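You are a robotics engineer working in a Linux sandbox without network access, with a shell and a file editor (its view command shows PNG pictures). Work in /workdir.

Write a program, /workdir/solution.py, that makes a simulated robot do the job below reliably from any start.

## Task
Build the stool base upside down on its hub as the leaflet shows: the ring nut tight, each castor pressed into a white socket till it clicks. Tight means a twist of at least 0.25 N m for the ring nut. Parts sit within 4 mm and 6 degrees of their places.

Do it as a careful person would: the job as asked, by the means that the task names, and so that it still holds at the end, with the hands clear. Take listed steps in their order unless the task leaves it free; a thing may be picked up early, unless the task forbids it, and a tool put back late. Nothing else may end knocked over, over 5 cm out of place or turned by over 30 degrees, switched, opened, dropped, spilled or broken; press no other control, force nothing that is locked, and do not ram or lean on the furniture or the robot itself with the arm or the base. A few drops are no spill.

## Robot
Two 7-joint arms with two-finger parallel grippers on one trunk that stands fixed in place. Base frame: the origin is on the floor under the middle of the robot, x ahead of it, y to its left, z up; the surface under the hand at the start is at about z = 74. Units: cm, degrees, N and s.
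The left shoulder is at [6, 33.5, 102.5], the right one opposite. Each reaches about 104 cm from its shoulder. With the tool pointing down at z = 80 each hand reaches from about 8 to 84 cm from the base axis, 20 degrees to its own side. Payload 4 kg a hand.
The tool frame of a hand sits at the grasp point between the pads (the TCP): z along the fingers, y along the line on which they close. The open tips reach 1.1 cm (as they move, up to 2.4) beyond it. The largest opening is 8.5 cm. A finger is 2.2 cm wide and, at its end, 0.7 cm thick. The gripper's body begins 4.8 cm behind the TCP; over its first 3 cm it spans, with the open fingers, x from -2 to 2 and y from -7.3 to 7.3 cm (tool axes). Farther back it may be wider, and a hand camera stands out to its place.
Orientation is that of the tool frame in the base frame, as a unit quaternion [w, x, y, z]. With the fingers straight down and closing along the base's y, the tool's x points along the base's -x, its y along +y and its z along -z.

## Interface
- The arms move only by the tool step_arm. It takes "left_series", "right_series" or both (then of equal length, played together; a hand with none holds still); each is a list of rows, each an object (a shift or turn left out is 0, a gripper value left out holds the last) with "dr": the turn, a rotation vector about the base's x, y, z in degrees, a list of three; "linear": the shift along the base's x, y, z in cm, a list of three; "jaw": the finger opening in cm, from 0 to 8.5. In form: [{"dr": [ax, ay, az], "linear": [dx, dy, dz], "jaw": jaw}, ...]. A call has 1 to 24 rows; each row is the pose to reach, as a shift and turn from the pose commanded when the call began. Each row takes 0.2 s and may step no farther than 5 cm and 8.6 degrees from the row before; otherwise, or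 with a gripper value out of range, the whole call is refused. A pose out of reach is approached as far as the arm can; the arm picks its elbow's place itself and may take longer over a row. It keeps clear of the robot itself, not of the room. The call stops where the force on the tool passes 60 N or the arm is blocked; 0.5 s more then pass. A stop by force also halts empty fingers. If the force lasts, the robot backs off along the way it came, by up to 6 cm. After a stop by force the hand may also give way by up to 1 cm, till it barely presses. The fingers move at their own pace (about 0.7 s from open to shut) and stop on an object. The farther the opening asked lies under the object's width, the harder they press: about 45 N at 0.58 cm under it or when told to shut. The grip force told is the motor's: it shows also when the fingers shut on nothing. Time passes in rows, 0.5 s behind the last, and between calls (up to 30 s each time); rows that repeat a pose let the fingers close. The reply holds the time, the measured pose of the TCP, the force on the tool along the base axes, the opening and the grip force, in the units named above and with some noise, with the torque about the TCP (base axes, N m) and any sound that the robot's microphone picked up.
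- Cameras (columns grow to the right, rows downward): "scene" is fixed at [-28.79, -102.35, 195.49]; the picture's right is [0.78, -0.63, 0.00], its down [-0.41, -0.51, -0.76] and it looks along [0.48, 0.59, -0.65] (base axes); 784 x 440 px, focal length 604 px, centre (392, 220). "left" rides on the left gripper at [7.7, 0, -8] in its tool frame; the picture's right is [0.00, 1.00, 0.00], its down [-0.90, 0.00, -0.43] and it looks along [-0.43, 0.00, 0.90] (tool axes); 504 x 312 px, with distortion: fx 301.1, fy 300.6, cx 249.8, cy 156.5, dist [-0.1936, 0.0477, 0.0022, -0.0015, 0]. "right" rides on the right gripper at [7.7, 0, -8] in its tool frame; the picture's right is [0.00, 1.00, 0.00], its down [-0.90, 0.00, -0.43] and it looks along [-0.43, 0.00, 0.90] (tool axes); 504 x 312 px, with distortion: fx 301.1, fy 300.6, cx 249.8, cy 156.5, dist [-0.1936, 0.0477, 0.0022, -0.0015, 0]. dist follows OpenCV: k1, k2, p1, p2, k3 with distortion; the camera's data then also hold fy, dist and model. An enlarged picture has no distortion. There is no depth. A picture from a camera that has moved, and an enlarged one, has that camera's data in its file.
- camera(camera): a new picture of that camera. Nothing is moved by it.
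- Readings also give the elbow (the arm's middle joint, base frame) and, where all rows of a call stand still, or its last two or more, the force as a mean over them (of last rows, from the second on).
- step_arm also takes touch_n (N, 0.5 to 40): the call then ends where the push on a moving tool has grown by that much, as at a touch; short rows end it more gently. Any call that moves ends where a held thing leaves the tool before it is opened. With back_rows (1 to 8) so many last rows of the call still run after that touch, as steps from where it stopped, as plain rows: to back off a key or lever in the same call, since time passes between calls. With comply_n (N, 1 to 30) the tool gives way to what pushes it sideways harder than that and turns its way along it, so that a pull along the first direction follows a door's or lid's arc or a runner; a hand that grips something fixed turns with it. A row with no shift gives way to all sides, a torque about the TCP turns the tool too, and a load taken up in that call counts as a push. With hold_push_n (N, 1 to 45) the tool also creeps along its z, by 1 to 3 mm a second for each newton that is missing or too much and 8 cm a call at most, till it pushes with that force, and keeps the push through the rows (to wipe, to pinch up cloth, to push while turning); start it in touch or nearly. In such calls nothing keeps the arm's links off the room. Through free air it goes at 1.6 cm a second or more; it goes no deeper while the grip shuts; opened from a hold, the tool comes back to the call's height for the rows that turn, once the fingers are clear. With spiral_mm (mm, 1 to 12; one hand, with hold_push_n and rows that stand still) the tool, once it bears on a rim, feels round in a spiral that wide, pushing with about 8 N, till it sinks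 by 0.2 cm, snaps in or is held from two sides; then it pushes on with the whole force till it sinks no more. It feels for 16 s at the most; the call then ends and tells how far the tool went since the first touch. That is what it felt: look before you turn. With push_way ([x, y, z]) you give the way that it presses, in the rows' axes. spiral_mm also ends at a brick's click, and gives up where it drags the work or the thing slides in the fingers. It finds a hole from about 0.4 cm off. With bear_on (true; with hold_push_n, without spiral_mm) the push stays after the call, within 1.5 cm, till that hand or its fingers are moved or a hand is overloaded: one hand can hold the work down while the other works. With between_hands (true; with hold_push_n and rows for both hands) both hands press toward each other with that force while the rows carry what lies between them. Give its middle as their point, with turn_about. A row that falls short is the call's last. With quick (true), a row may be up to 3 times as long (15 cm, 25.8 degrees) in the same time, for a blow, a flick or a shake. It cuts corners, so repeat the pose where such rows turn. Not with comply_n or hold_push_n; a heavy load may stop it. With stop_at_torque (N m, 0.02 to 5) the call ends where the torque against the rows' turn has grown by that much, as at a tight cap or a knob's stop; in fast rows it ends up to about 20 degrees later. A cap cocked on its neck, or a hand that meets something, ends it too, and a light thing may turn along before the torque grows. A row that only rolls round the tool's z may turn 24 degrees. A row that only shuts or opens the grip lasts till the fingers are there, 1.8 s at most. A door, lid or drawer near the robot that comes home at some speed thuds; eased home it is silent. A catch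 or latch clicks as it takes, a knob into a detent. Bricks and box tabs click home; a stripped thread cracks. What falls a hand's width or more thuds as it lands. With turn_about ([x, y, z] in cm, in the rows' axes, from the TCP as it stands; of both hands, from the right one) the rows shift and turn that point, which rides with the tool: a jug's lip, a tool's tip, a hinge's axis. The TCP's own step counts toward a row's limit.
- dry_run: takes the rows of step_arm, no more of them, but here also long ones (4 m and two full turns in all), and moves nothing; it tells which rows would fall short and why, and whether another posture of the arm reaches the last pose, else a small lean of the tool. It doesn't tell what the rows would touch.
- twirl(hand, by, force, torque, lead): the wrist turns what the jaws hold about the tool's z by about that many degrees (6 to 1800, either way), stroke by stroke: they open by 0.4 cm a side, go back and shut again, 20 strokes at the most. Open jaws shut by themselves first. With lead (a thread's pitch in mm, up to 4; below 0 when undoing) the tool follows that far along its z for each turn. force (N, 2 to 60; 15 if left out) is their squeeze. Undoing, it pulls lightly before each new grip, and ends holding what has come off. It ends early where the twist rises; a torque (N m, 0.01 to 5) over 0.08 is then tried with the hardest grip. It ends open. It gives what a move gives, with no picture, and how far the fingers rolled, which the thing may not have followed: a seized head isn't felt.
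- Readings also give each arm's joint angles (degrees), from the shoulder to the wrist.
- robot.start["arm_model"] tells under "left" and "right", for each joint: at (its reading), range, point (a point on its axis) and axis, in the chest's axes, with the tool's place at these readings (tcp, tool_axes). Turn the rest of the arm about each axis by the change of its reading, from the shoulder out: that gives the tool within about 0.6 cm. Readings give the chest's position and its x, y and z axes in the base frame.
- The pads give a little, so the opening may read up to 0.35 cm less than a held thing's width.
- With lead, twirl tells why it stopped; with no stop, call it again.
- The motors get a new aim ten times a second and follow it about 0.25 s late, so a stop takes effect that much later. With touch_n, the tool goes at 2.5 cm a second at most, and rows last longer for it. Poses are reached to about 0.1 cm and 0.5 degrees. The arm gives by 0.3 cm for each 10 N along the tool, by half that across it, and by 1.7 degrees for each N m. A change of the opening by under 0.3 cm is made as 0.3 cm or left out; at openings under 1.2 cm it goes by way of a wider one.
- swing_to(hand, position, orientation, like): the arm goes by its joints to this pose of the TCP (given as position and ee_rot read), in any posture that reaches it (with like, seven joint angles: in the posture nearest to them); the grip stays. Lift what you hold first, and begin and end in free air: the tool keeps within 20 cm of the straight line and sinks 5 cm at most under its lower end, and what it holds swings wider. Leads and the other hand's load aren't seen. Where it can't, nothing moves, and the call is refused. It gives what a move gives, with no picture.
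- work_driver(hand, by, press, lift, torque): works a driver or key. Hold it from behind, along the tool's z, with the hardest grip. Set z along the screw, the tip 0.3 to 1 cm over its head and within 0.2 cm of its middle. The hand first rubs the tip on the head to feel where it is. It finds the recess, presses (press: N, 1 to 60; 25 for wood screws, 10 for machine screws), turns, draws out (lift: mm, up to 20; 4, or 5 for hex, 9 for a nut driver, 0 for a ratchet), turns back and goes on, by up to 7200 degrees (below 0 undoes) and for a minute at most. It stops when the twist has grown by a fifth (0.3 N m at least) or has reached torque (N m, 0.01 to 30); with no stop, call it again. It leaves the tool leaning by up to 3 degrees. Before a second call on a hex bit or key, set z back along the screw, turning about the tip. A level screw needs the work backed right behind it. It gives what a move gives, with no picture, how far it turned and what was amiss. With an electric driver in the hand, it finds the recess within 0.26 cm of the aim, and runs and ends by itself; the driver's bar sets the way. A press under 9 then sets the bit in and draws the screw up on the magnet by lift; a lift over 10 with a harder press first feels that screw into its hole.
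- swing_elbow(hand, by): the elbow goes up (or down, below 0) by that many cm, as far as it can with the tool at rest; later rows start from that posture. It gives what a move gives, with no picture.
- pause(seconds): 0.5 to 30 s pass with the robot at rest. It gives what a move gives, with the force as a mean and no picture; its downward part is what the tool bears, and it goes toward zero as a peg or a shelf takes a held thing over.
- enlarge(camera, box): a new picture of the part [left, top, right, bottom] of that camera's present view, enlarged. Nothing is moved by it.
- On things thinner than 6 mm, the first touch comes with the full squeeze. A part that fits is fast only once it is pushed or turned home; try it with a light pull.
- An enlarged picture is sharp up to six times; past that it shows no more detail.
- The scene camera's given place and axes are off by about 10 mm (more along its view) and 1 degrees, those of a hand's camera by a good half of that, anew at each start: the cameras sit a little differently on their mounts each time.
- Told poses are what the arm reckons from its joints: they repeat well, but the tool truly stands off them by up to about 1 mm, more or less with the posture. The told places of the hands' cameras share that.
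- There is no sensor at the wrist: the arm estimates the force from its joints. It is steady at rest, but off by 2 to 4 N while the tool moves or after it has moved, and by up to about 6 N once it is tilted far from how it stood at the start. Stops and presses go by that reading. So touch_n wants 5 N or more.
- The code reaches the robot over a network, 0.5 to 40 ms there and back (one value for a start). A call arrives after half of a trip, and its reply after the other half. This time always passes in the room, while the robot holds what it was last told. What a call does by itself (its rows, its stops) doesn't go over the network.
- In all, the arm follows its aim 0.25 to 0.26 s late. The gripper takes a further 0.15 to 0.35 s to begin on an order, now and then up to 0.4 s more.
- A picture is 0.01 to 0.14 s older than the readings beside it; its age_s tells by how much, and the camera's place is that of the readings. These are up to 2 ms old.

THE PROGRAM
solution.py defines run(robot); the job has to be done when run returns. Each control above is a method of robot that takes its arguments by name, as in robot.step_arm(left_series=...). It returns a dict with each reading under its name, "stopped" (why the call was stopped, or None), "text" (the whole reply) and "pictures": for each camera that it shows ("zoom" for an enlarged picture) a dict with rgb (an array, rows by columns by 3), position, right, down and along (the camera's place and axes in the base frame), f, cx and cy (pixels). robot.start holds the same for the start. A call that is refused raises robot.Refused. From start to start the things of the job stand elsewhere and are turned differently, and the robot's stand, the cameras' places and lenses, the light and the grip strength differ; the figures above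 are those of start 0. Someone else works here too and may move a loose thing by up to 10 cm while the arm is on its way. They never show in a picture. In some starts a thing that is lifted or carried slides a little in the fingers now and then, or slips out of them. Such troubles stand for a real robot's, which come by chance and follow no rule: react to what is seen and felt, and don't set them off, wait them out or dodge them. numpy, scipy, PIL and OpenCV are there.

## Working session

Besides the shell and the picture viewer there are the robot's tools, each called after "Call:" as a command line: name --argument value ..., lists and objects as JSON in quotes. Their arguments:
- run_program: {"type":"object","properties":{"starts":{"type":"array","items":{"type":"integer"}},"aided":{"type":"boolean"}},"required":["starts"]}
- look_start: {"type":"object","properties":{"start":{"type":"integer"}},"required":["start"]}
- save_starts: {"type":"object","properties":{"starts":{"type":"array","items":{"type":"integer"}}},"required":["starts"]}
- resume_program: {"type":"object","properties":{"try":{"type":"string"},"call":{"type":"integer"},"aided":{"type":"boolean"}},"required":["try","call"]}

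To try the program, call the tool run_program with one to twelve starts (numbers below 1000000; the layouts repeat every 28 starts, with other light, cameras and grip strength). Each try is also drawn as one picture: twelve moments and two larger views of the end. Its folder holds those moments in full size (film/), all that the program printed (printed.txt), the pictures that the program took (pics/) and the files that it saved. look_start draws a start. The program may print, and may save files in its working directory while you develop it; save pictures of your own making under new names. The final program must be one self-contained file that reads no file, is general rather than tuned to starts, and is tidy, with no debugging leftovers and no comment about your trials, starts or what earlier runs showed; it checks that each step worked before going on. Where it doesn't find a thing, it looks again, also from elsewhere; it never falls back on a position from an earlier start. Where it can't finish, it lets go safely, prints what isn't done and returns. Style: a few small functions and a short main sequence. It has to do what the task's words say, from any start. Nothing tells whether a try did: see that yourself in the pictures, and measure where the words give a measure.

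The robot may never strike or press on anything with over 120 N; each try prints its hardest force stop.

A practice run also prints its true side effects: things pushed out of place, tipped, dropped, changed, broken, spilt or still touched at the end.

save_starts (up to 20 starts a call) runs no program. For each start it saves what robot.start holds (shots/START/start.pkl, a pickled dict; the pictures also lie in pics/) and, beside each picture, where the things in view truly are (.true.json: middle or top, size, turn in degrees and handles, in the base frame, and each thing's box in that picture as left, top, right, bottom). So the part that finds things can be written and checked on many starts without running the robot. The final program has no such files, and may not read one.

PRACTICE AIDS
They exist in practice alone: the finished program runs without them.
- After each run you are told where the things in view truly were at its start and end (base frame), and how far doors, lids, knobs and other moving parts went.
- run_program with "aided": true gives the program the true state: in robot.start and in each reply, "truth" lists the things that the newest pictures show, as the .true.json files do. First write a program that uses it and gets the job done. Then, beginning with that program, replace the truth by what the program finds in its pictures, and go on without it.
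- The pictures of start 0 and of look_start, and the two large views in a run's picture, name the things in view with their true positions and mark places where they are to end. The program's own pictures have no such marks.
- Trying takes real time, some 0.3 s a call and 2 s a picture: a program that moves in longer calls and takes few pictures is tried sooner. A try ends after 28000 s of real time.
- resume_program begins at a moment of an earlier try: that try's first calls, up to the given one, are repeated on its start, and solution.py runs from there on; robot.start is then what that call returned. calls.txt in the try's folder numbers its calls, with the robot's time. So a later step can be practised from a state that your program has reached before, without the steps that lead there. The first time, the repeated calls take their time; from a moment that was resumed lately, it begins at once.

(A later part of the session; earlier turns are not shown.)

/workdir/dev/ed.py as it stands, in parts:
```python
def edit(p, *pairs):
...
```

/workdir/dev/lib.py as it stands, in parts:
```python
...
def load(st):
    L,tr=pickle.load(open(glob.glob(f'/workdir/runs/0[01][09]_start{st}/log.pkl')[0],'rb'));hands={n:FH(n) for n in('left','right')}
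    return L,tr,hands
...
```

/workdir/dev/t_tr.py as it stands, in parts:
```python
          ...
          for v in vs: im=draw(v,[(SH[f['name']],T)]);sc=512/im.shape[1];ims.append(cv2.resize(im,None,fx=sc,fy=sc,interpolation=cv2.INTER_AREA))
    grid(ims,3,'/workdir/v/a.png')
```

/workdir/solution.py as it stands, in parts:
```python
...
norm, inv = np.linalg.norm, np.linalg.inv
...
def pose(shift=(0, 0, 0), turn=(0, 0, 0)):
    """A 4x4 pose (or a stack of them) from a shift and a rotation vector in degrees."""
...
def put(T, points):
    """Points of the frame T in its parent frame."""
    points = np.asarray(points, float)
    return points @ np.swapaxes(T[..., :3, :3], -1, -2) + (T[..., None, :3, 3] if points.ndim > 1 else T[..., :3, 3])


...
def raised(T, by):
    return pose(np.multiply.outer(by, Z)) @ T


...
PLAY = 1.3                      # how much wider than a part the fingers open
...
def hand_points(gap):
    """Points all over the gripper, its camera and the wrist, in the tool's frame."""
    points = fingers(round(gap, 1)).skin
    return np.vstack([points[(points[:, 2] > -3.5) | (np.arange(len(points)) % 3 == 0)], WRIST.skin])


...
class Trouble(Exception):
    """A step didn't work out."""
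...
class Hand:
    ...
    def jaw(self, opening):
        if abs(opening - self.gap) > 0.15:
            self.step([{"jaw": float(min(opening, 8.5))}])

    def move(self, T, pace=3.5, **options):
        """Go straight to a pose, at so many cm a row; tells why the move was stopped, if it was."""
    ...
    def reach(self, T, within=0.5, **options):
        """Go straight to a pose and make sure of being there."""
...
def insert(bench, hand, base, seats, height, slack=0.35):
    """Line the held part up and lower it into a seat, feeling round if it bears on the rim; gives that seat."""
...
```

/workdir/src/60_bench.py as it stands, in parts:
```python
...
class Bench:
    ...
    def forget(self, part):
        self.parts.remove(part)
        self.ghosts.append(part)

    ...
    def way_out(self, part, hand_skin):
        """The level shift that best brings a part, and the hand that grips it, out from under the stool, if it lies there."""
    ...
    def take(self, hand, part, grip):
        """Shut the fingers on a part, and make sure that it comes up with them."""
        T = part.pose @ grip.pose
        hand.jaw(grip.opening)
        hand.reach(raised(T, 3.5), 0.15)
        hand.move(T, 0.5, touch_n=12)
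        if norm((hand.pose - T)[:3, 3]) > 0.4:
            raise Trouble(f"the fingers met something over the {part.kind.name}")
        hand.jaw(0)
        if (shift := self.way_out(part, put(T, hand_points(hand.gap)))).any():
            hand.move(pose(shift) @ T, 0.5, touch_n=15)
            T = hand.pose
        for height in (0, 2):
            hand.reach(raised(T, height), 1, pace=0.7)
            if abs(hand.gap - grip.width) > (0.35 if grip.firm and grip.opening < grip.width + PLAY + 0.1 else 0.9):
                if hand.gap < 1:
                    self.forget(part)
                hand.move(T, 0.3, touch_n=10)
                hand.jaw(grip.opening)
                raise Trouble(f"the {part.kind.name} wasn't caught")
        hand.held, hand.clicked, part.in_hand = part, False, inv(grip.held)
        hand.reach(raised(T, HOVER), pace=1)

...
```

```bash
cd /workdir; python3 - <<'EOF'
import sys; sys.path.insert(0,'dev')
from ed import edit
edit('src/60_bench.py',
(("        hand.jaw(0)\n        if (shift := self.way_out","        hand.held, hand.clicked, part.in_hand = part, False, inv(grip.held)"),
"""        hand.jaw(0)
        leeway = 0.35 if grip.firm and grip.opening < grip.width + PLAY + 0.1 else 0.9
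        if abs(hand.gap - grip.width) < leeway:
            if (shift := self.way_out(part, put(T, hand_points(hand.gap)))).any():
                hand.move(pose(shift) @ T, 0.5, touch_n=15)
                T = hand.pose
            hand.reach(raised(T, 2), 1, pace=0.7)
        if abs(hand.gap - grip.width) >= leeway:
            if hand.gap < 1:
                self.forget(part)
            hand.move(T, 0.3, touch_n=10)
            hand.jaw(grip.opening)
            raise Trouble(f"the {part.kind.name} wasn't caught")
"""))
EOF
bash build.sh; python3 -m pyflakes solution.py 2>&1 | head; awk 'length>150' solution.py | wc -l; wc -l solution.py; grep -n "def take" -A32 solution.py; tail -75 solution.py; grep -n -B3 -A3 "^# ------------------------------------------------------------" solution.py | grep -c .
```

```text
ok 4.3s
python3.13: No module named pyflakes
1
1840 solution.py
1465:    def take(self, hand, part, grip):
1466-        """Shut the fingers on a part, and make sure that it comes up with them."""
1467-        T = part.pose @ grip.pose
1468-        hand.jaw(grip.opening)
1469-        hand.reach(raised(T, 3.5), 0.15)
1470-        hand.move(T, 0.5, touch_n=12)
1471-        if norm((hand.pose - T)[:3, 3]) > 0.4:
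1472-            raise Trouble(f"the fingers met something over the {part.kind.name}")
1473-        hand.jaw(0)
1474-        leeway = 0.35 if grip.firm and grip.opening < grip.width + PLAY + 0.1 else 0.9
1475-        if abs(hand.gap - grip.width) < leeway:
1476-            if (shift := self.way_out(part, put(T, hand_points(hand.gap)))).any():
1477-                hand.move(pose(shift) @ T, 0.5, touch_n=15)
1478-                T = hand.pose
1479-            hand.reach(raised(T, 2), 1, pace=0.7)
1480-        if abs(hand.gap - grip.width) >= leeway:
1481-            if hand.gap < 1:
1482-                self.forget(part)
1483-            hand.move(T, 0.3, touch_n=10)
1484-            hand.jaw(grip.opening)
1485-            raise Trouble(f"the {part.kind.name} wasn't caught")
1486-        hand.held, hand.clicked, part.in_hand = part, False, inv(grip.held)
1487-        hand.reach(raised(T, HOVER), pace=1)
1488-
1489-    def keep_off_edge(self, hand):
1490-        """Near the table's edge, raise a load on a slant toward the middle of the board, as far as there is room."""
1491-        for inward in np.arange(min(self.hub[0, 3] - 6 - hand.pose[0, 3], 15), 2, -4):
1492-            T = hand.above(pose(inward * X) @ hand.pose)
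1493-            path = pose(np.linspace(0 * X, (T - hand.pose)[:3, 3], 12)) @ hand.pose
1494-            if hand.posture(T[None])[1] > 5 and clearance(put(path, hand.points()), self.obstacles(hand)).min() > 1.5:
1495-                if stopped := hand.move(T):
1496-                    raise Trouble(f"the {hand.name} hand was stopped: {stopped}")
1497-                return
    leg, seat = bench.vacancies(SOCKET)[0]
    seats = raised(seat @ YAWS, 1)          # the fingers let it drop the last bit
    hand = bench.fetch(SOCKET, leg.pose @ seats).hand
    leave(bench, hand, leg, raised(insert(bench, hand, leg, seats, 1.8, 0.45), -1)).fitted = True


def fit_castor(bench):
    socket, seat = bench.vacancies(CASTOR)[0]
    _, hand, castor, _, _ = bench.fetch(CASTOR, socket.pose @ seat @ YAWS)
    seat = insert(bench, hand, socket, seat @ YAWS, 2.7, 0.8)
    press(hand)
    bench.let_go(hand)
    castor.pose, castor.fitted = socket.pose @ seat, True
    back_off(hand)


def ease_back(bench, leg):
    """Draw a leg that rides on a cheek of its cradle back into line by shutting the fingers where it should be."""
    outer = [grip for grip in LEG.grips if grip.firm and grip.pose[0, 3] > 8 and grip.opening == grip.width + PLAY]
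    _, hand, grip = min(bench.picks(leg, leg.pose, outer), key=lambda pick: pick[0])
    bench.go(hand, raised(leg.pose @ grip.pose, HOVER), HOVER)
    hand.jaw(grip.opening + 2)
    hand.reach(leg.pose @ grip.pose, pace=0.5, touch_n=12)
    hand.jaw(0)
    hand.jaw(grip.opening + 2)
    back_off(hand)


def check_legs(bench):
    """Make sure that all legs still rest in their cradles."""
    for hand in bench.hands:
        bench.park(hand)
    views = [hand.watch(bench.hub[:3, 3], 20) for hand in bench.hands]
    for leg in bench.fitted(LEG):
        leg.pose = min(bench.hub @ SEATS, key=lambda seat: norm(seat - leg.pose))
        seen, support = track(LEG.shape, leg.pose, views, bench.things(leg), (0.1, 0.4, 0.3, 1, 2, 3), leg.pose)
        if support > 0.4 and abs(put(inv(leg.pose) @ seen, BOSS)[1]) > 0.7:
            ease_back(bench, leg)
            raise Trouble("a leg had left its cradle")


def persist(bench, step, kind=None):
    """Do a step, as long as it is still called for; after a trouble, sort things out and try again."""
    for bench.setbacks in range(10):
        try:
            if bench.setbacks:
                bench.recover()
            if kind is None or bench.vacancies(kind):
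                step(bench)
            return
        except (Trouble, ValueError) as trouble:
            print(f"{step.__name__}: {trouble}")
    raise Trouble(f"{step.__name__} failed time and again")


STEPS = ((LEG, fit_leg), (PLATE, lay_plate), (NUT, screw_nut), (SOCKET, fit_socket), (CASTOR, fit_castor))


def run(robot):
    bench = Bench(robot)
    try:
        persist(bench, Bench.survey)
        for kind, step in STEPS:
            while bench.vacancies(kind):
                persist(bench, step, kind)
        persist(bench, check_legs)
        print("The stool base is built.")
    except Trouble as trouble:
        left = [f"{count} x {kind.name}" for kind, _ in STEPS if (count := kind.count - len(bench.fitted(kind)))]
        print(f"Gave up, as {trouble}. Not fitted: {', '.join(left) or 'a leg that has left its cradle'}.")
    for hand in bench.hands:
        with suppress(Trouble):
            bench.release(hand)
        with suppress(Trouble):
            bench.park(hand)
79
```

```bash
cd /workdir; cp solution.py v/final_c.py; cp -r src src_045
```

```text
(no output)
```

Call:
run_program --starts '[152,153,154,155,156,157,158,159,160,161,162,163]'

```text
start 152: the program ran to its end; ended at 1459 s after 1088 calls; force stops 0; side effects: none; picture: runs/045_start152/film.png
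truly, at the start (base frame, cm): stool leg middle [50.2, 39.8, 77.8], turned 90.0 degrees; white socket middle [72.1, -16.2, 76.1], turned -12.0 degrees; stool leg middle [56.3, 39.8, 77.8], turned 90.0 degrees; white socket middle [84.2, -20.9, 76.1], turned 96.0 degrees; stool leg middle [62.4, 39.8, 77.8], turned 90.0 degrees; white socket middle [77.0, -16.1, 76.1], turned -108.0 degrees; stool leg middle [69.6, 30.4, 76.8], turned -103.0 degrees; white socket middle [66.9, -33.8, 76.1], turned 100.0 degrees; stool leg middle [82.2, 3.6, 76.8], turned -91.0 degrees; white socket middle [73.5, -33.4, 76.1], turned 134.0 degrees; clamp plate middle [50.8, -15.7, 75.4], turned 146.0 degrees; stool castor middle [50.5, -41.3, 76.0], turned 154.0 degrees; stool castor middle [45.1, -29.3, 76.0], turned 111.0 degrees; stool castor middle [79.0, -38.9, 76.6], turned -104.0 degrees; stool castor middle [60.5, -25.9, 76.9], turned -29.0 degrees; stool castor middle [60.7, -41.1, 77.1], turned 68.0 degrees
truly, at the end (base frame, cm): stool leg middle [58.1, 14.1, 78.4], turned 143.0 degrees; white socket middle [73.8, 25.0, 80.5], turned -42.0 degrees; stool leg middle [57.9, 0.3, 78.4], turned -146.0 degrees; white socket middle [86.6, 6.9, 80.5], turned 143.0 degrees; stool leg middle [71.3, 18.2, 78.4], turned 71.0 degrees; white socket middle [52.4, 18.5, 80.5], turned 30.0 degrees; stool leg middle [71.1, -4.2, 78.4], turned -73.0 degrees; white socket middle [52.0, -3.8, 80.5], turned -35.0 degrees; stool leg middle [79.4, 6.9, 78.4], turned -1.0 degrees; white socket middle [73.3, -11.1, 80.5], turned -164.0 degrees; clamp plate middle [67.6, 7.1, 79.4], turned 100.0 degrees; stool castor middle [51.5, -2.7, 83.1], turned 112.0 degrees; stool castor middle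 [85.7, 6.0, 83.1], turned -135.0 degrees; stool castor middle [72.5, -10.1, 83.1], turned 125.0 degrees; stool castor middle [52.6, 17.3, 83.1], turned -80.0 degrees; stool castor middle [73.0, 24.0, 83.1], turned -124.0 degrees
fit_castor: the castor wasn't caught
The stool base is built.

start 153: the program ran to its end; ended at 1333 s after 1003 calls; force stops 0; side effects: none; picture: runs/045_start153/film.png
truly, at the start (base frame, cm): stool leg middle [50.2, 34.8, 77.8], turned 90.0 degrees; white socket middle [68.9, -34.1, 76.1], turned 61.0 degrees; stool leg middle [56.3, 34.8, 77.8], turned 90.0 degrees; white socket middle [79.6, -20.8, 76.1], turned -1.0 degrees; stool leg middle [62.4, 34.8, 77.8], turned 90.0 degrees; white socket middle [80.4, -30.2, 76.1], turned 3.0 degrees; stool leg middle [68.5, 34.8, 77.8], turned 90.0 degrees; white socket middle [65.1, -48.6, 75.2], turned 125.0 degrees; stool leg middle [83.8, 37.0, 76.6], turned -2.0 degrees; white socket middle [49.7, -46.4, 75.2], turned 15.0 degrees; clamp plate middle [50.7, -19.9, 75.4], turned -134.0 degrees; stool castor middle [51.8, -40.5, 78.4], turned 0.0 degrees; stool castor middle [64.1, -8.7, 77.0], turned 46.0 degrees; stool castor middle [77.5, -47.3, 76.0], turned 10.0 degrees; stool castor middle [58.8, -33.2, 78.4], turned 0.0 degrees; stool castor middle [60.2, -46.5, 76.1], turned 131.0 degrees
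truly, at the end (base frame, cm): stool leg middle [58.1, 9.2, 78.4], turned 143.0 degrees; white socket middle [73.1, -16.1, 80.5], turned 98.0 degrees; stool leg middle [57.9, -4.7, 78.4], turned -145.0 degrees; white socket middle [52.0, -8.8, 80.5], turned 147.0 degrees; stool leg middle [71.4, 13.2, 78.4], turned 71.0 degrees; white socket middle [86.6, 1.8, 80.5], turned 29.0 degrees; stool leg middle [79.3, 1.9, 78.4], turned -1.0 degrees; white socket middle [52.4, 13.5, 80.5], turned -88.0 degrees; stool leg middle [71.0, -9.2, 78.4], turned -73.0 degrees; white socket middle [73.7, 20.0, 80.5], turned -36.0 degrees; clamp plate middle [67.5, 2.1, 79.4], turned -140.0 degrees; stool castor middle [71.9, -16.2, 83.1], turned -174.0 degrees; stool castor middle [85.5, 1.2, 83.1], turned -151.0 degrees; stool castor middle [51.6, -7.7, 83.1], turned 111.0 degrees; stool castor middle [74.8, 20.6, 83.1], turned 27.0 degrees; stool castor middle [51.7, 12.5, 83.1], turned -123.0 degrees
The stool base is built.

start 154: the program ran to its end; ended at 1487 s after 1090 calls; force stops 0; side effects: none; picture: runs/045_start154/film.png
truly, at the start (base frame, cm): stool leg middle [46.6, 39.5, 76.3], turned 65.0 degrees; white socket middle [77.5, -19.4, 76.1], turned -171.0 degrees; stool leg middle [56.3, 44.8, 77.8], turned 90.0 degrees; white socket middle [77.3, -15.0, 76.1], turned -26.0 degrees; stool leg middle [62.4, 44.8, 77.8], turned 90.0 degrees; white socket middle [80.4, -24.9, 76.1], turned 143.0 degrees; stool leg middle [68.5, 44.8, 77.8], turned 90.0 degrees; white socket middle [49.8, -45.6, 74.9], turned 98.0 degrees; stool leg middle [83.8, 42.7, 76.8], turned 56.0 degrees; white socket middle [53.3, -38.4, 75.2], turned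 7.0 degrees; clamp plate middle [51.3, -16.0, 75.4], turned 57.0 degrees; stool castor middle [47.3, -35.2, 76.0], turned 168.0 degrees; stool castor middle [63.1, 0.7, 76.9], turned 28.0 degrees; stool castor middle [76.8, -34.5, 76.4], turned -53.0 degrees; stool castor middle [66.3, -23.7, 76.9], turned 177.0 degrees; stool castor middle [57.1, -38.5, 76.1], turned 134.0 degrees
truly, at the end (base frame, cm): stool leg middle [71.0, 0.8, 78.4], turned -72.0 degrees; white socket middle [73.2, -6.1, 80.5], turned -148.0 degrees; stool leg middle [58.0, 19.1, 78.4], turned 142.0 degrees; white socket middle [86.5, 11.7, 80.5], turned -15.0 degrees; stool leg middle [57.9, 5.3, 78.4], turned -145.0 degrees; white socket middle [73.7, 30.0, 80.5], turned -160.0 degrees; stool leg middle [71.3, 23.2, 78.4], turned 71.0 degrees; white socket middle [52.3, 23.6, 80.5], turned -8.0 degrees; stool leg middle [79.3, 11.8, 78.4], turned -1.0 degrees; white socket middle [51.9, 1.2, 80.5], turned -73.0 degrees; clamp plate middle [67.5, 12.1, 79.4], turned -27.0 degrees; stool castor middle [52.8, 22.4, 83.1], turned -64.0 degrees; stool castor middle [52.4, 2.3, 83.1], turned 68.0 degrees; stool castor middle [72.0, -6.1, 83.1], turned -177.0 degrees; stool castor middle [85.3, 11.3, 83.1], turned -165.0 degrees; stool castor middle [72.9, 30.8, 83.1], turned 135.0 degrees
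The stool base is built.

start 155: the program ran to its end; ended at 1658 s after 1205 calls; force stops 0; side effects: none; picture: runs/045_start155/film.png
truly, at the start (base frame, cm): stool leg middle [46.6, 23.7, 76.5], turned 118.0 degrees; white socket middle [67.0, -38.3, 76.1], turned -118.0 degrees; stool leg middle [56.3, 24.8, 77.8], turned 90.0 degrees; white socket middle [65.4, -44.6, 76.1], turned -155.0 degrees; stool leg middle [62.4, 24.8, 77.8], turned 90.0 degrees; white socket middle [77.8, -43.0, 76.1], turned -30.0 degrees; stool leg middle [68.5, 24.8, 77.8], turned 90.0 degrees; white socket middle [56.1, -23.0, 76.1], turned -137.0 degrees; stool leg middle [84.7, 14.2, 76.8], turned 58.0 degrees; white socket middle [52.6, -57.2, 75.2], turned -84.0 degrees; clamp plate middle [54.5, -32.8, 75.4], turned -90.0 degrees; stool castor middle [78.5, -54.8, 76.2], turned -96.0 degrees; stool castor middle [55.3, -46.9, 77.0], turned 81.0 degrees; stool castor middle [58.7, -55.2, 76.0], turned -165.0 degrees; stool castor middle [58.8, -43.2, 78.4], turned 0.0 degrees; stool castor middle [45.2, -22.5, 76.1], turned -129.0 degrees
truly, at the end (base frame, cm): stool leg middle [71.0, -19.2, 78.4], turned -73.0 degrees; white socket middle [86.6, -8.2, 80.5], turned -45.0 degrees; stool leg middle [79.4, -8.1, 78.4], turned -1.0 degrees; white socket middle [52.4, 3.5, 80.5], turned 4.0 degrees; stool leg middle [57.8, -14.8, 78.4], turned -145.0 degrees; white socket middle [51.9, -18.9, 80.5], turned 125.0 degrees; stool leg middle [58.1, -0.9, 78.4], turned 142.0 degrees; white socket middle [73.8, 10.0, 80.5], turned -78.0 degrees; stool leg middle [71.4, 3.2, 78.4], turned 71.0 degrees; clamp plate middle [67.6, -8.0,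 79.4], turned 14.0 degrees; stool castor middle [72.8, 9.2, 83.1], turned -138.0 degrees; stool castor middle [50.9, -19.6, 83.1], turned -146.0 degrees; stool castor middle [53.1, 2.5, 83.1], turned -53.0 degrees; stool castor middle [86.8, -9.4, 83.1], turned -76.0 degrees; stool castor middle [72.4, -27.0, 83.1], turned -131.0 degrees; ring nut middle [67.5, -8.0, 80.9], turned -128.0 degrees
The stool base is built.

start 156: the program ran to its end; ended at 1459 s after 1097 calls; force stops 0; side effects: none; picture: runs/045_start156/film.png
truly, at the start (base frame, cm): stool leg middle [50.2, 44.8, 77.8], turned 90.0 degrees; white socket middle [77.8, -18.2, 76.1], turned 159.0 degrees; stool leg middle [56.3, 44.8, 77.8], turned 90.0 degrees; white socket middle [74.8, -24.3, 76.1], turned -78.0 degrees; stool leg middle [62.4, 44.8, 77.8], turned 90.0 degrees; white socket middle [68.6, -24.5, 76.1], turned -150.0 degrees; stool leg middle [68.5, 44.8, 77.8], turned 90.0 degrees; white socket middle [71.1, -30.9, 76.1], turned -126.0 degrees; stool leg middle [81.8, 45.7, 77.8], turned 127.0 degrees; white socket middle [64.9, -5.6, 76.1], turned -108.0 degrees; clamp plate middle [51.1, -11.9, 75.4], turned 143.0 degrees; stool castor middle [58.8, -41.9, 77.3], turned -104.0 degrees; stool castor middle [51.2, -37.5, 76.0], turned -146.0 degrees; stool castor middle [58.6, -27.3, 76.9], turned -15.0 degrees; stool castor middle [65.2, -14.2, 76.9], turned -62.0 degrees; stool castor middle [70.3, -36.6, 76.0], turned -160.0 degrees
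truly, at the end (base frame, cm): stool leg middle [71.0, 0.8, 78.4], turned -73.0 degrees; white socket middle [73.7, 30.1, 80.5], turned 135.0 degrees; stool leg middle [79.4, 11.9, 78.4], turned -1.0 degrees; white socket middle [52.4, 23.5, 80.5], turned -60.0 degrees; stool leg middle [58.1, 19.1, 78.4], turned 143.0 degrees; stool leg middle [71.3, 23.2, 78.4], turned 71.0 degrees; white socket middle [52.0, 1.1, 80.5], turned 90.0 degrees; stool leg middle [57.9, 5.2, 78.4], turned -145.0 degrees; white socket middle [86.5, 11.9, 80.5], turned -77.0 degrees; clamp plate middle [67.6, 12.1, 79.4], turned 6.0 degrees; stool castor middle [51.4, 22.8, 83.1], turned -142.0 degrees; stool castor middle [72.8, -7.2, 83.1], turned -103.0 degrees; stool castor middle [53.2, 1.2, 83.1], turned 6.0 degrees; stool castor middle [72.8, 29.2, 83.1], turned -136.0 degrees; stool castor middle [85.5, 11.3, 83.1], turned -150.0 degrees; ring nut middle [67.5, 12.0, 80.9], turned 81.0 degrees
fit_castor: the fingers met something over the castor
The stool base is built.

start 157: the program ran to its end; ended at 1482 s after 1075 calls; force stops 0; side effects: none; picture: runs/045_start157/film.png
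truly, at the start (base frame, cm): stool leg middle [46.9, 35.8, 76.5], turned -106.0 degrees; white socket middle [84.2, -11.4, 76.1], turned -41.0 degrees; stool leg middle [56.3, 44.8, 77.8], turned 90.0 degrees; white socket middle [79.9, -24.7, 76.1], turned 85.0 degrees; stool leg middle [62.4, 44.8, 77.8], turned 90.0 degrees; white socket middle [69.8, -22.7, 76.1], turned -121.0 degrees; stool leg middle [68.5, 44.8, 77.8], turned 90.0 degrees; white socket middle [80.9, -31.0, 76.1], turned 59.0 degrees; stool leg middle [83.7, 27.0, 76.8], turned -99.0 degrees; white socket middle [66.1, -27.8, 76.1], turned -131.0 degrees; clamp plate middle [54.5, -12.8, 75.4], turned -90.0 degrees; stool castor middle [50.5, -37.8, 76.0], turned 87.0 degrees; stool castor middle [50.1, -27.5, 76.9], turned -18.0 degrees; stool castor middle [64.1, -2.7, 76.9], turned -56.0 degrees; stool castor middle [60.1, -26.3, 77.0], turned 78.0 degrees; stool castor middle [58.6, -43.7, 77.2], turned -109.0 degrees
truly, at the end (base frame, cm): stool leg middle [71.0, 0.8, 78.4], turned -72.0 degrees; white socket middle [52.0, 1.2, 80.5], turned 106.0 degrees; stool leg middle [58.2, 19.2, 78.4], turned 143.0 degrees; white socket middle [73.8, 29.9, 80.5], turned 56.0 degrees; stool leg middle [57.9, 5.3, 78.4], turned -145.0 degrees; white socket middle [86.6, 11.8, 80.5], turned -23.0 degrees; stool leg middle [71.4, 23.1, 78.4], turned 71.0 degrees; white socket middle [73.2, -6.1, 80.5], turned 107.0 degrees; stool leg middle [79.4, 11.8, 78.4], turned -1.0 degrees; white socket middle [52.4, 23.5, 80.5], turned 101.0 degrees; clamp plate middle [67.6, 12.1, 79.4], turned 164.0 degrees; stool castor middle [85.7, 10.9, 83.1], turned -135.0 degrees; stool castor middle [53.1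, 1.6, 83.1], turned 21.0 degrees; stool castor middle [73.2, -4.9, 83.1], turned 91.0 degrees; stool castor middle [53.3, 24.2, 83.1], turned 38.0 degrees; stool castor middle [74.7, 29.3, 83.1], turned -32.0 degrees
The stool base is built.

start 158: the program ran to its end; ended at 1276 s after 982 calls; force stops 0; side effects: none; picture: runs/045_start158/film.png
truly, at the start (base frame, cm): stool leg middle [46.7, 34.7, 76.6], turned 117.0 degrees; white socket middle [83.4, -23.8, 76.1], turned -81.0 degrees; stool leg middle [56.3, 44.8, 77.8], turned 90.0 degrees; white socket middle [76.1, -12.3, 76.1], turned -140.0 degrees; stool leg middle [62.4, 44.8, 77.8], turned 90.0 degrees; white socket middle [77.0, -23.6, 76.1], turned 14.0 degrees; stool leg middle [68.5, 44.8, 77.8], turned 90.0 degrees; white socket middle [60.5, -1.8, 76.1], turned -17.0 degrees; stool leg middle [81.4, 21.8, 76.8], turned -132.0 degrees; white socket middle [74.6, -36.1, 75.2], turned -21.0 degrees; clamp plate middle [50.7, -11.6, 75.4], turned -156.0 degrees; stool castor middle [53.0, -24.5, 77.8], turned 77.0 degrees; stool castor middle [65.6, -3.9, 76.9], turned -175.0 degrees; stool castor middle [49.6, -36.1, 76.0], turned -146.0 degrees; stool castor middle [61.2, -22.5, 76.9], turned -87.0 degrees; stool castor middle [62.5, -39.7, 76.0], turned 55.0 degrees
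truly, at the end (base frame, cm): stool leg middle [71.0, 0.8, 78.4], turned -73.0 degrees; white socket middle [52.0, 1.3, 80.5], turned 56.0 degrees; stool leg middle [58.1, 19.1, 78.4], turned 143.0 degrees; white socket middle [73.8, 30.0, 80.5], turned -161.0 degrees; stool leg middle [57.9, 5.3, 78.4], turned -146.0 degrees; white socket middle [73.2, -6.1, 80.5], turned -12.0 degrees; stool leg middle [71.4, 23.2, 78.4], turned 71.0 degrees; white socket middle [86.6, 11.7, 80.5], turned 4.0 degrees; stool leg middle [79.4, 11.8, 78.4], turned -1.0 degrees; white socket middle [52.4, 23.5, 80.5], turned -3.0 degrees; clamp plate middle [67.5, 12.0, 79.4], turned 85.0 degrees; stool castor middle [87.6, 12.3, 83.1], turned 31.0 degrees; stool castor middle [73.1, 29.0, 83.1], turned -124.0 degrees; stool castor middle [52.9, 22.4, 83.1], turned -67.0 degrees; stool castor middle [52.8, 0.3, 83.1], turned -51.0 degrees; stool castor middle [72.3, -7.0, 83.1], turned -133.0 degrees
The stool base is built.

start 159: the program ran to its end; ended at 1404 s after 1055 calls; force stops 0; side effects: none; picture: runs/045_start159/film.png
truly, at the start (base frame, cm): stool leg middle [50.2, 44.8, 77.8], turned 90.0 degrees; white socket middle [81.3, -11.9, 76.1], turned 53.0 degrees; stool leg middle [56.3, 44.8, 77.8], turned 90.0 degrees; white socket middle [69.3, -21.7, 76.1], turned -130.0 degrees; stool leg middle [62.4, 44.8, 77.8], turned 90.0 degrees; white socket middle [63.8, -23.5, 76.1], turned 137.0 degrees; stool leg middle [68.5, 44.8, 77.8], turned 90.0 degrees; white socket middle [72.4, -38.0, 75.2], turned -154.0 degrees; stool leg middle [82.1, 35.9, 76.8], turned 118.0 degrees; white socket middle [81.5, -36.9, 75.2], turned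 -90.0 degrees; clamp plate middle [51.8, -13.7, 75.4], turned -102.0 degrees; stool castor middle [58.2, -0.6, 76.9], turned 17.0 degrees; stool castor middle [45.8, -31.8, 76.4], turned -149.0 degrees; stool castor middle [55.5, -39.3, 76.0], turned 28.0 degrees; stool castor middle [58.8, -23.2, 78.4], turned 0.0 degrees; stool castor middle [70.4, -28.8, 76.9], turned -117.0 degrees
truly, at the end (base frame, cm): stool leg middle [58.0, 19.0, 78.4], turned 143.0 degrees; white socket middle [86.5, 12.1, 80.5], turned 76.0 degrees; stool leg middle [58.1, 5.1, 78.4], turned -144.0 degrees; white socket middle [73.6, -6.0, 80.5], turned -88.0 degrees; stool leg middle [71.3, 0.8, 78.4], turned -72.0 degrees; white socket middle [52.4, 0.8, 80.5], turned -1.0 degrees; stool leg middle [71.2, 23.3, 78.4], turned 71.0 degrees; white socket middle [52.3, 23.3, 80.5], turned -141.0 degrees; stool leg middle [79.2, 12.1, 78.4], turned 0.0 degrees; white socket middle [73.5, 30.1, 80.5], turned 7.0 degrees; clamp plate middle [67.5, 12.1, 79.4], turned 127.0 degrees; stool castor middle [85.3, 11.8, 83.1], turned -166.0 degrees; stool castor middle [52.5, 22.1, 83.1], turned -80.0 degrees; stool castor middle [72.8, 29.1, 83.1], turned -124.0 degrees; stool castor middle [72.3, -5.8, 83.1], turned 170.0 degrees; stool castor middle [51.9, 2.0, 83.1], turned 112.0 degrees
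The stool base is built.

start 160: the program ran to its end; ended at 1439 s after 1054 calls; force stops 0; side effects: none; picture: runs/045_start160/film.png
truly, at the start (base frame, cm): stool leg middle [50.2, 44.8, 77.8], turned 90.0 degrees; white socket middle [64.0, -19.4, 76.1], turned 87.0 degrees; stool leg middle [56.3, 44.8, 77.8], turned 90.0 degrees; white socket middle [78.6, -25.2, 76.1], turned -135.0 degrees; stool leg middle [62.4, 44.8, 77.8], turned 90.0 degrees; white socket middle [77.6, -18.6, 76.1], turned 118.0 degrees; stool leg middle [68.5, 44.8, 77.8], turned 90.0 degrees; white socket middle [62.0, -35.9, 75.2], turned -153.0 degrees; stool leg middle [82.0, 40.8, 76.8], turned 0.0 degrees; white socket middle [66.9, -3.6, 76.1], turned 7.0 degrees; clamp plate middle [54.5, -12.8, 75.4], turned -90.0 degrees; stool castor middle [45.4, -22.8, 76.0], turned -84.0 degrees; stool castor middle [53.9, -37.5, 76.0], turned 172.0 degrees; stool castor middle [79.9, -36.1, 76.1], turned -77.0 degrees; stool castor middle [68.2, -24.5, 76.9], turned 91.0 degrees; stool castor middle [52.6, -27.4, 77.5], turned -110.0 degrees
truly, at the end (base frame, cm): stool leg middle [71.4, 23.2, 78.4], turned 71.0 degrees; white socket middle [73.7, 30.0, 80.5], turned 108.0 degrees; stool leg middle [57.9, 5.4, 78.4], turned -145.0 degrees; white socket middle [52.4, 23.5, 80.5], turned -18.0 degrees; stool leg middle [70.9, 0.8, 78.4], turned -73.0 degrees; white socket middle [52.1, 1.2, 80.5], turned -144.0 degrees; stool leg middle [58.1, 19.2, 78.4], turned 143.0 degrees; stool leg middle [79.3, 11.9, 78.4], turned 0.0 degrees; white socket middle [86.5, 11.9, 80.5], turned 36.0 degrees; clamp plate middle [67.5, 12.1, 79.4], turned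 178.0 degrees; stool castor middle [72.2, -7.0, 83.1], turned -132.0 degrees; stool castor middle [50.9, 1.4, 83.1], turned 170.0 degrees; stool castor middle [51.2, 23.3, 83.1], turned -172.0 degrees; stool castor middle [85.5, 11.3, 83.1], turned -150.0 degrees; stool castor middle [74.6, 29.1, 83.1], turned -46.0 degrees; ring nut middle [67.5, 12.1, 80.9], turned -39.0 degrees
The stool base is built.

start 161: the program ran to its end; ended at 1788 s after 1249 calls; force stops 0; side effects: none; picture: runs/045_start161/film.png
truly, at the start (base frame, cm): stool leg middle [50.2, 44.8, 77.8], turned 90.0 degrees; white socket middle [73.1, -19.7, 76.1], turned 133.0 degrees; stool leg middle [56.3, 44.8, 77.8], turned 90.0 degrees; white socket middle [79.3, -23.1, 76.1], turned 145.0 degrees; stool leg middle [62.4, 44.8, 77.8], turned 90.0 degrees; white socket middle [83.6, -17.4, 76.1], turned -128.0 degrees; stool leg middle [68.5, 44.8, 77.8], turned 90.0 degrees; white socket middle [48.6, -37.3, 75.2], turned 39.0 degrees; stool leg middle [80.2, 41.1, 76.8], turned 105.0 degrees; white socket middle [68.5, -38.0, 75.2], turned -173.0 degrees; clamp plate middle [50.6, -12.9, 75.4], turned 119.0 degrees; stool castor middle [76.8, -36.6, 76.0], turned -34.0 degrees; stool castor middle [58.7, -35.0, 76.0], turned -28.0 degrees; stool castor middle [63.5, -7.0, 76.9], turned -175.0 degrees; stool castor middle [62.0, -22.5, 76.9], turned 95.0 degrees; stool castor middle [65.1, 0.7, 77.0], turned 21.0 degrees
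truly, at the end (base frame, cm): stool leg middle [57.8, 5.3, 78.4], turned -145.0 degrees; white socket middle [73.8, 30.1, 80.5], turned 85.0 degrees; stool leg middle [71.0, 0.8, 78.4], turned -73.0 degrees; white socket middle [86.5, 11.9, 80.5], turned 174.0 degrees; stool leg middle [58.2, 19.1, 78.4], turned 143.0 degrees; white socket middle [52.5, 23.5, 80.5], turned 3.0 degrees; stool leg middle [71.4, 23.2, 78.4], turned 71.0 degrees; stool leg middle [79.3, 12.0, 78.4], turned -1.0 degrees; white socket middle [51.9, 1.2, 80.5], turned 95.0 degrees; clamp plate middle [67.6, 12.0, 79.4], turned -171.0 degrees; stool castor middle [52.6, 0.2, 83.1], turned -52.0 degrees; stool castor middle [52.9, 22.4, 83.1], turned -65.0 degrees; stool castor middle [73.1, 29.0, 83.1], turned -124.0 degrees; stool castor middle [73.2, -7.3, 83.1], turned -87.0 degrees; stool castor middle [85.3, 11.5, 83.1], turned -164.0 degrees; ring nut middle [67.5, 12.1, 80.9], turned 171.0 degrees
fit_socket: the right hand was stopped: stopped in row 3 (right hand): the held thing left the tool; the commanded pose is now the measured one
fit_socket: the right hand was stopped: stopped in row 3 (right hand): the held thing left the tool; the commanded pose is now the measured one
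fit_castor: the right arm's swing was stopped: stopped (right hand): the held thing left the tool; the commanded pose is now the measured one
fit_castor: the right arm's swing was stopped: stopped (right hand): the held thing left the tool; the commanded pose is now the measured one
fit_castor: the right hand was stopped: stopped in row 5 (right hand): the held thing left the tool; the commanded pose is now the measured one
The stool base is built.

start 162: the program ran to its end; ended at 1541 s after 1168 calls; force stops 0; side effects: none; picture: runs/045_start162/film.png
truly, at the start (base frame, cm): stool leg middle [50.2, 44.8, 77.8], turned 90.0 degrees; white socket middle [73.5, -24.6, 76.1], turned -16.0 degrees; stool leg middle [56.3, 44.8, 77.8], turned 90.0 degrees; white socket middle [80.5, -17.2, 76.1], turned -34.0 degrees; stool leg middle [62.4, 44.8, 77.8], turned 90.0 degrees; white socket middle [69.4, -23.3, 76.1], turned -178.0 degrees; stool leg middle [71.3, 41.0, 76.8], turned 109.0 degrees; white socket middle [59.0, -1.8, 76.1], turned -50.0 degrees; stool leg middle [83.1, 44.7, 76.8], turned -64.0 degrees; white socket middle [64.5, -38.6, 75.2], turned -57.0 degrees; clamp plate middle [54.5, -12.8, 75.4], turned -90.0 degrees; stool castor middle [66.8, -44.6, 75.3], turned 42.0 degrees; stool castor middle [49.0, -34.2, 76.5], turned -72.0 degrees; stool castor middle [81.8, -29.6, 76.9], turned -63.0 degrees; stool castor middle [66.6, -18.5, 76.9], turned 162.0 degrees; stool castor middle [68.8, -39.6, 75.8], turned 105.0 degrees
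truly, at the end (base frame, cm): stool leg middle [58.1, 19.2, 78.4], turned 143.0 degrees; white socket middle [52.4, 23.5, 80.5], turned 60.0 degrees; stool leg middle [71.0, 0.8, 78.4], turned -73.0 degrees; white socket middle [73.8, 30.1, 80.5], turned 35.0 degrees; stool leg middle [57.9, 5.4, 78.4], turned -145.0 degrees; white socket middle [73.2, -6.1, 80.5], turned -87.0 degrees; stool leg middle [71.4, 23.3, 78.4], turned 71.0 degrees; white socket middle [86.6, 11.8, 80.5], turned -5.0 degrees; stool leg middle [79.4, 11.9, 78.4], turned -1.0 degrees; clamp plate middle [67.6, 12.1, 79.4], turned -141.0 degrees; stool castor middle [74.9, 30.6, 83.1], turned 25.0 degrees; stool castor middle [51.2, 23.3, 83.1], turned -172.0 degrees; stool castor middle [73.1, -4.8, 83.1], turned 93.0 degrees; stool castor middle [52.5, 0.1, 83.1], turned -69.0 degrees; stool castor middle [87.6, 12.4, 83.1], turned 30.0 degrees; ring nut middle [67.5, 12.1, 80.9], turned 81.0 degrees
fit_leg: the left arm's swing was stopped: stopped (left hand): the held thing left the tool; the commanded pose is now the measured one
fit_socket: the socket wasn't caught
fit_castor: the right hand was stopped: stopped in row 3 (right hand): the held thing left the tool; the commanded pose is now the measured one
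The stool base is built.

start 163: the program ran to its end; ended at 2080 s after 1438 calls; force stops 0; side effects: none; picture: runs/045_start163/film.png
truly, at the start (base frame, cm): stool leg middle [50.2, 44.8, 77.8], turned 90.0 degrees; white socket middle [64.0, -16.0, 76.1], turned -104.0 degrees; stool leg middle [56.3, 44.8, 77.8], turned 90.0 degrees; white socket middle [76.9, -22.2, 76.1], turned 66.0 degrees; stool leg middle [62.4, 44.8, 77.8], turned 90.0 degrees; white socket middle [82.1, -24.5, 76.1], turned -151.0 degrees; stool leg middle [72.4, 44.7, 77.8], turned 123.0 degrees; white socket middle [47.1, -39.3, 75.2], turned 138.0 degrees; stool leg middle [81.8, 23.3, 76.8], turned 89.0 degrees; white socket middle [64.6, -38.5, 75.2], turned 55.0 degrees; clamp plate middle [55.2, -10.2, 75.4], turned -90.0 degrees; stool castor middle [48.6, -38.9, 76.0], turned 17.0 degrees; stool castor middle [55.1, -17.6, 77.0], turned -131.0 degrees; stool castor middle [80.8, -38.1, 76.0], turned 105.0 degrees; stool castor middle [64.5, -23.8, 76.9], turned 84.0 degrees; stool castor middle [66.5, -0.7, 76.9], turned 21.0 degrees
truly, at the end (base frame, cm): stool leg middle [57.9, 5.3, 78.4], turned -145.0 degrees; white socket middle [86.5, 11.7, 80.5], turned -12.0 degrees; stool leg middle [58.1, 19.1, 78.4], turned 142.0 degrees; white socket middle [73.1, -6.2, 80.5], turned 63.0 degrees; stool leg middle [71.4, 23.1, 78.4], turned 71.0 degrees; white socket middle [73.8, 30.0, 80.5], turned -176.0 degrees; stool leg middle [71.0, 0.7, 78.4], turned -73.0 degrees; white socket middle [52.0, 1.2, 80.5], turned 0.0 degrees; stool leg middle [79.3, 11.8, 78.4], turned -1.0 degrees; white socket middle [52.4, 23.5, 80.5], turned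 -94.0 degrees; clamp plate middle [67.5, 11.9, 79.4], turned 30.0 degrees; stool castor middle [87.6, 12.3, 83.1], turned 30.0 degrees; stool castor middle [51.3, 2.2, 83.1], turned 126.0 degrees; stool castor middle [52.8, 22.4, 83.1], turned -67.0 degrees; stool castor middle [73.1, 28.9, 83.1], turned -122.0 degrees; stool castor middle [71.9, -6.2, 83.1], turned -179.0 degrees
The stool base is built.
```

```bash
cd /workdir; cat > dev/ends.py <<'EOF'
import sys,glob,cv2,os,json,numpy as np
ims=[]
for d in sorted(glob.glob('/workdir/runs/%s_*'%sys.argv[1])):
    ns=sorted(int(os.path.basename(f).split('_')[0]) for f in glob.glob(d+'/pics/*_zoom.png'))[-4:]
    T=[(cv2.imread(d+f'/pics/{k:03d}_zoom.png'),json.load(open(d+f'/pics/{k:03d}_zoom.json'))) for k in ns]; f=T[0][1]['f']
    cs=np.array([(np.array([(0,0),im.shape[1::-1]])-(j['cx'],j['cy']))*f/j['f'] for im,j in T])
    lo,hi=cs[:,0].min(0),cs[:,1].max(0);W,H=520,330;s=min(W/(hi-lo)[0],H/(hi-lo)[1]);c=np.zeros((H,W,3),np.uint8)
    for (im,j),(p,q) in zip(T,cs):
        p,q=np.round((p-lo)*s).astype(int),np.minimum(np.round((q-lo)*s).astype(int),(W,H));c[p[1]:q[1],p[0]:q[0]]=cv2.resize(im,tuple(int(v) for v in q-p),interpolation=cv2.INTER_AREA)
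    c=c[::-1,::-1].copy();cv2.putText(c,d.split('start')[1],(5,30),0,0.7,(0,255,255),2);ims.append(c)
while len(ims)%3: ims.append(0*ims[0])
cv2.imwrite('/workdir/v/a.png',np.vstack([np.hstack(ims[i:i+3]) for i in range(0,len(ims),3)]))
EOF
python3 dev/ends.py 045; for s in 152 157 163; do grep -c twirl runs/045_start$s/calls.txt; done
```

```text
2
2
2
```

View /workdir/v/a.png

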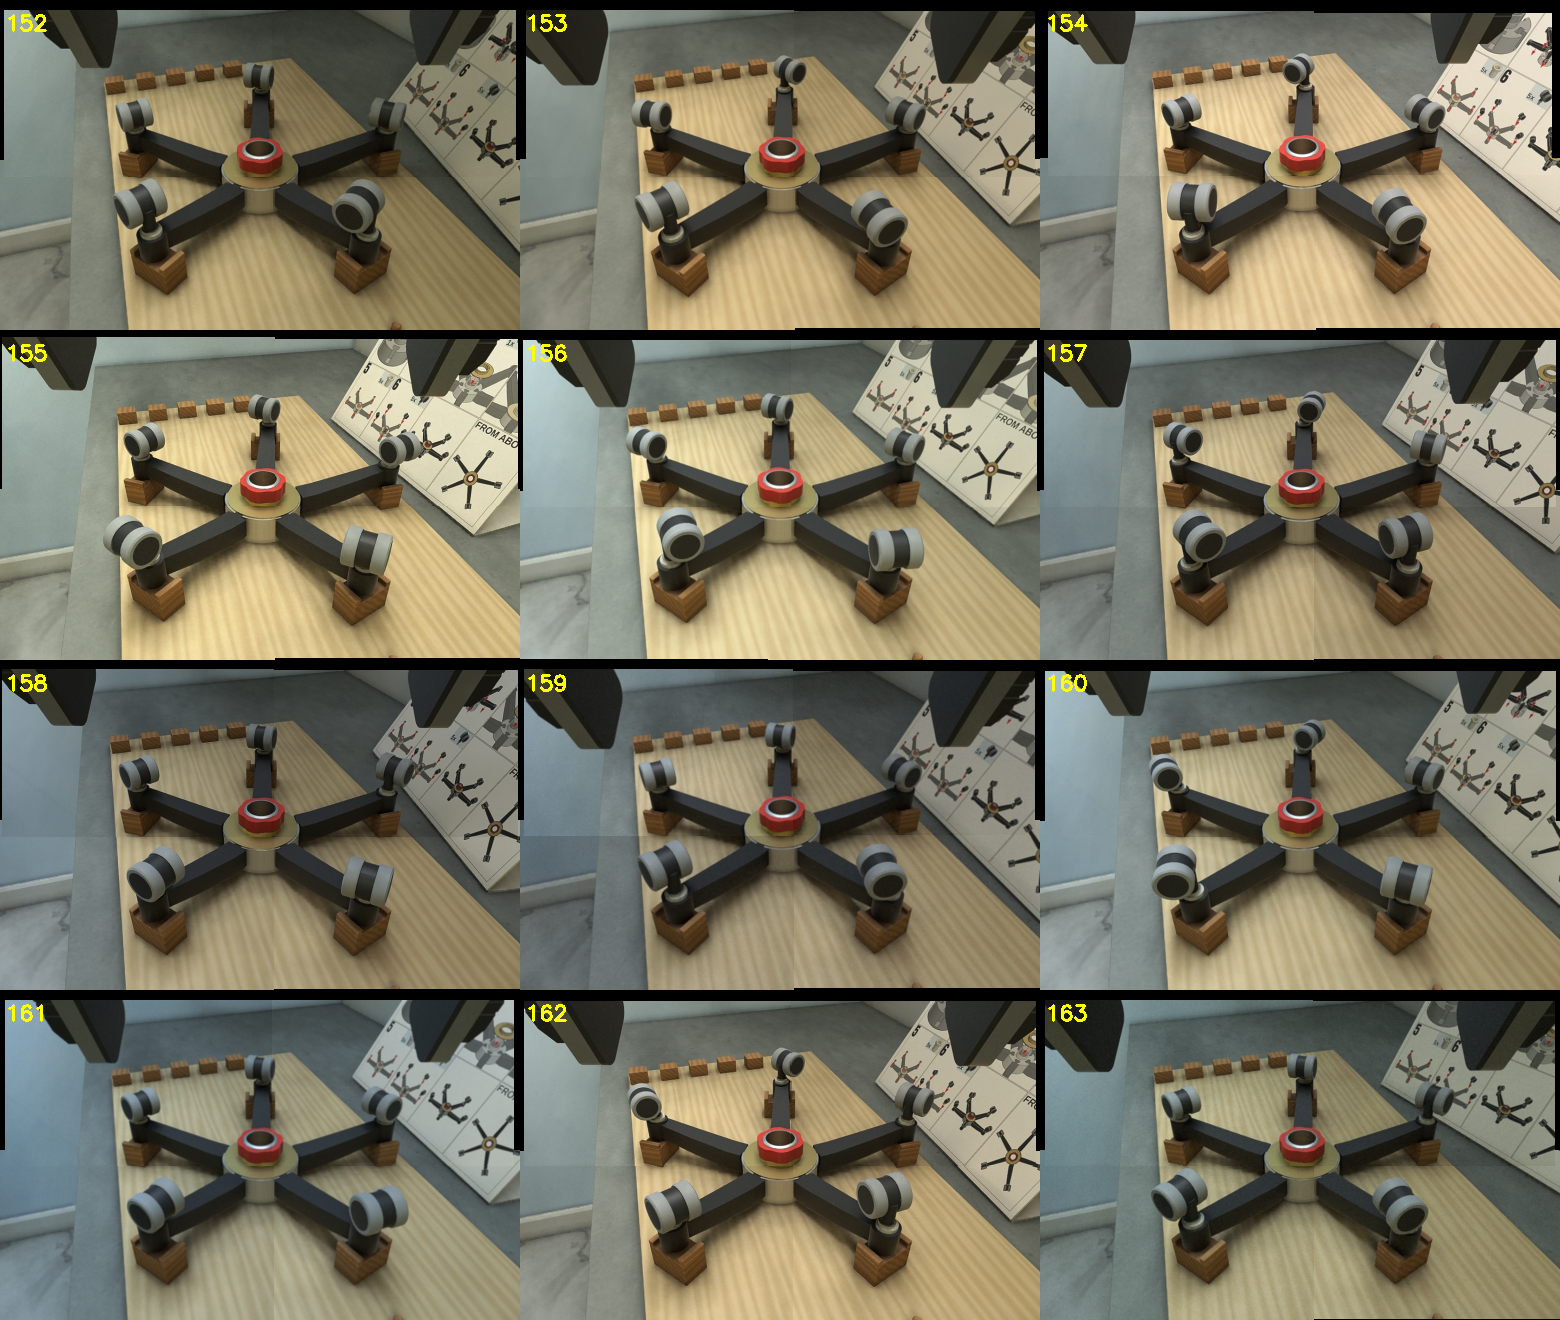

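```bash
cd /workdir && cmp solution.py v/final_c.py && echo same && wc -l solution.py && python -m py_compile solution.py && echo compiles && grep -n -i -E "truth|open\(|pickle|\.json|debug|trial|start [0-9]|imwrite|\.save\(" solution.py; ls
```

```text
same
1840 solution.py
compiles
__pycache__
build.sh
dev
dumpraw.py
mont.py
pics
raw
runs
shots
solution.py
src
src_021
src_025
src_026
src_029
src_031
src_036
src_038
src_039
src_043
src_045
start0
v
```

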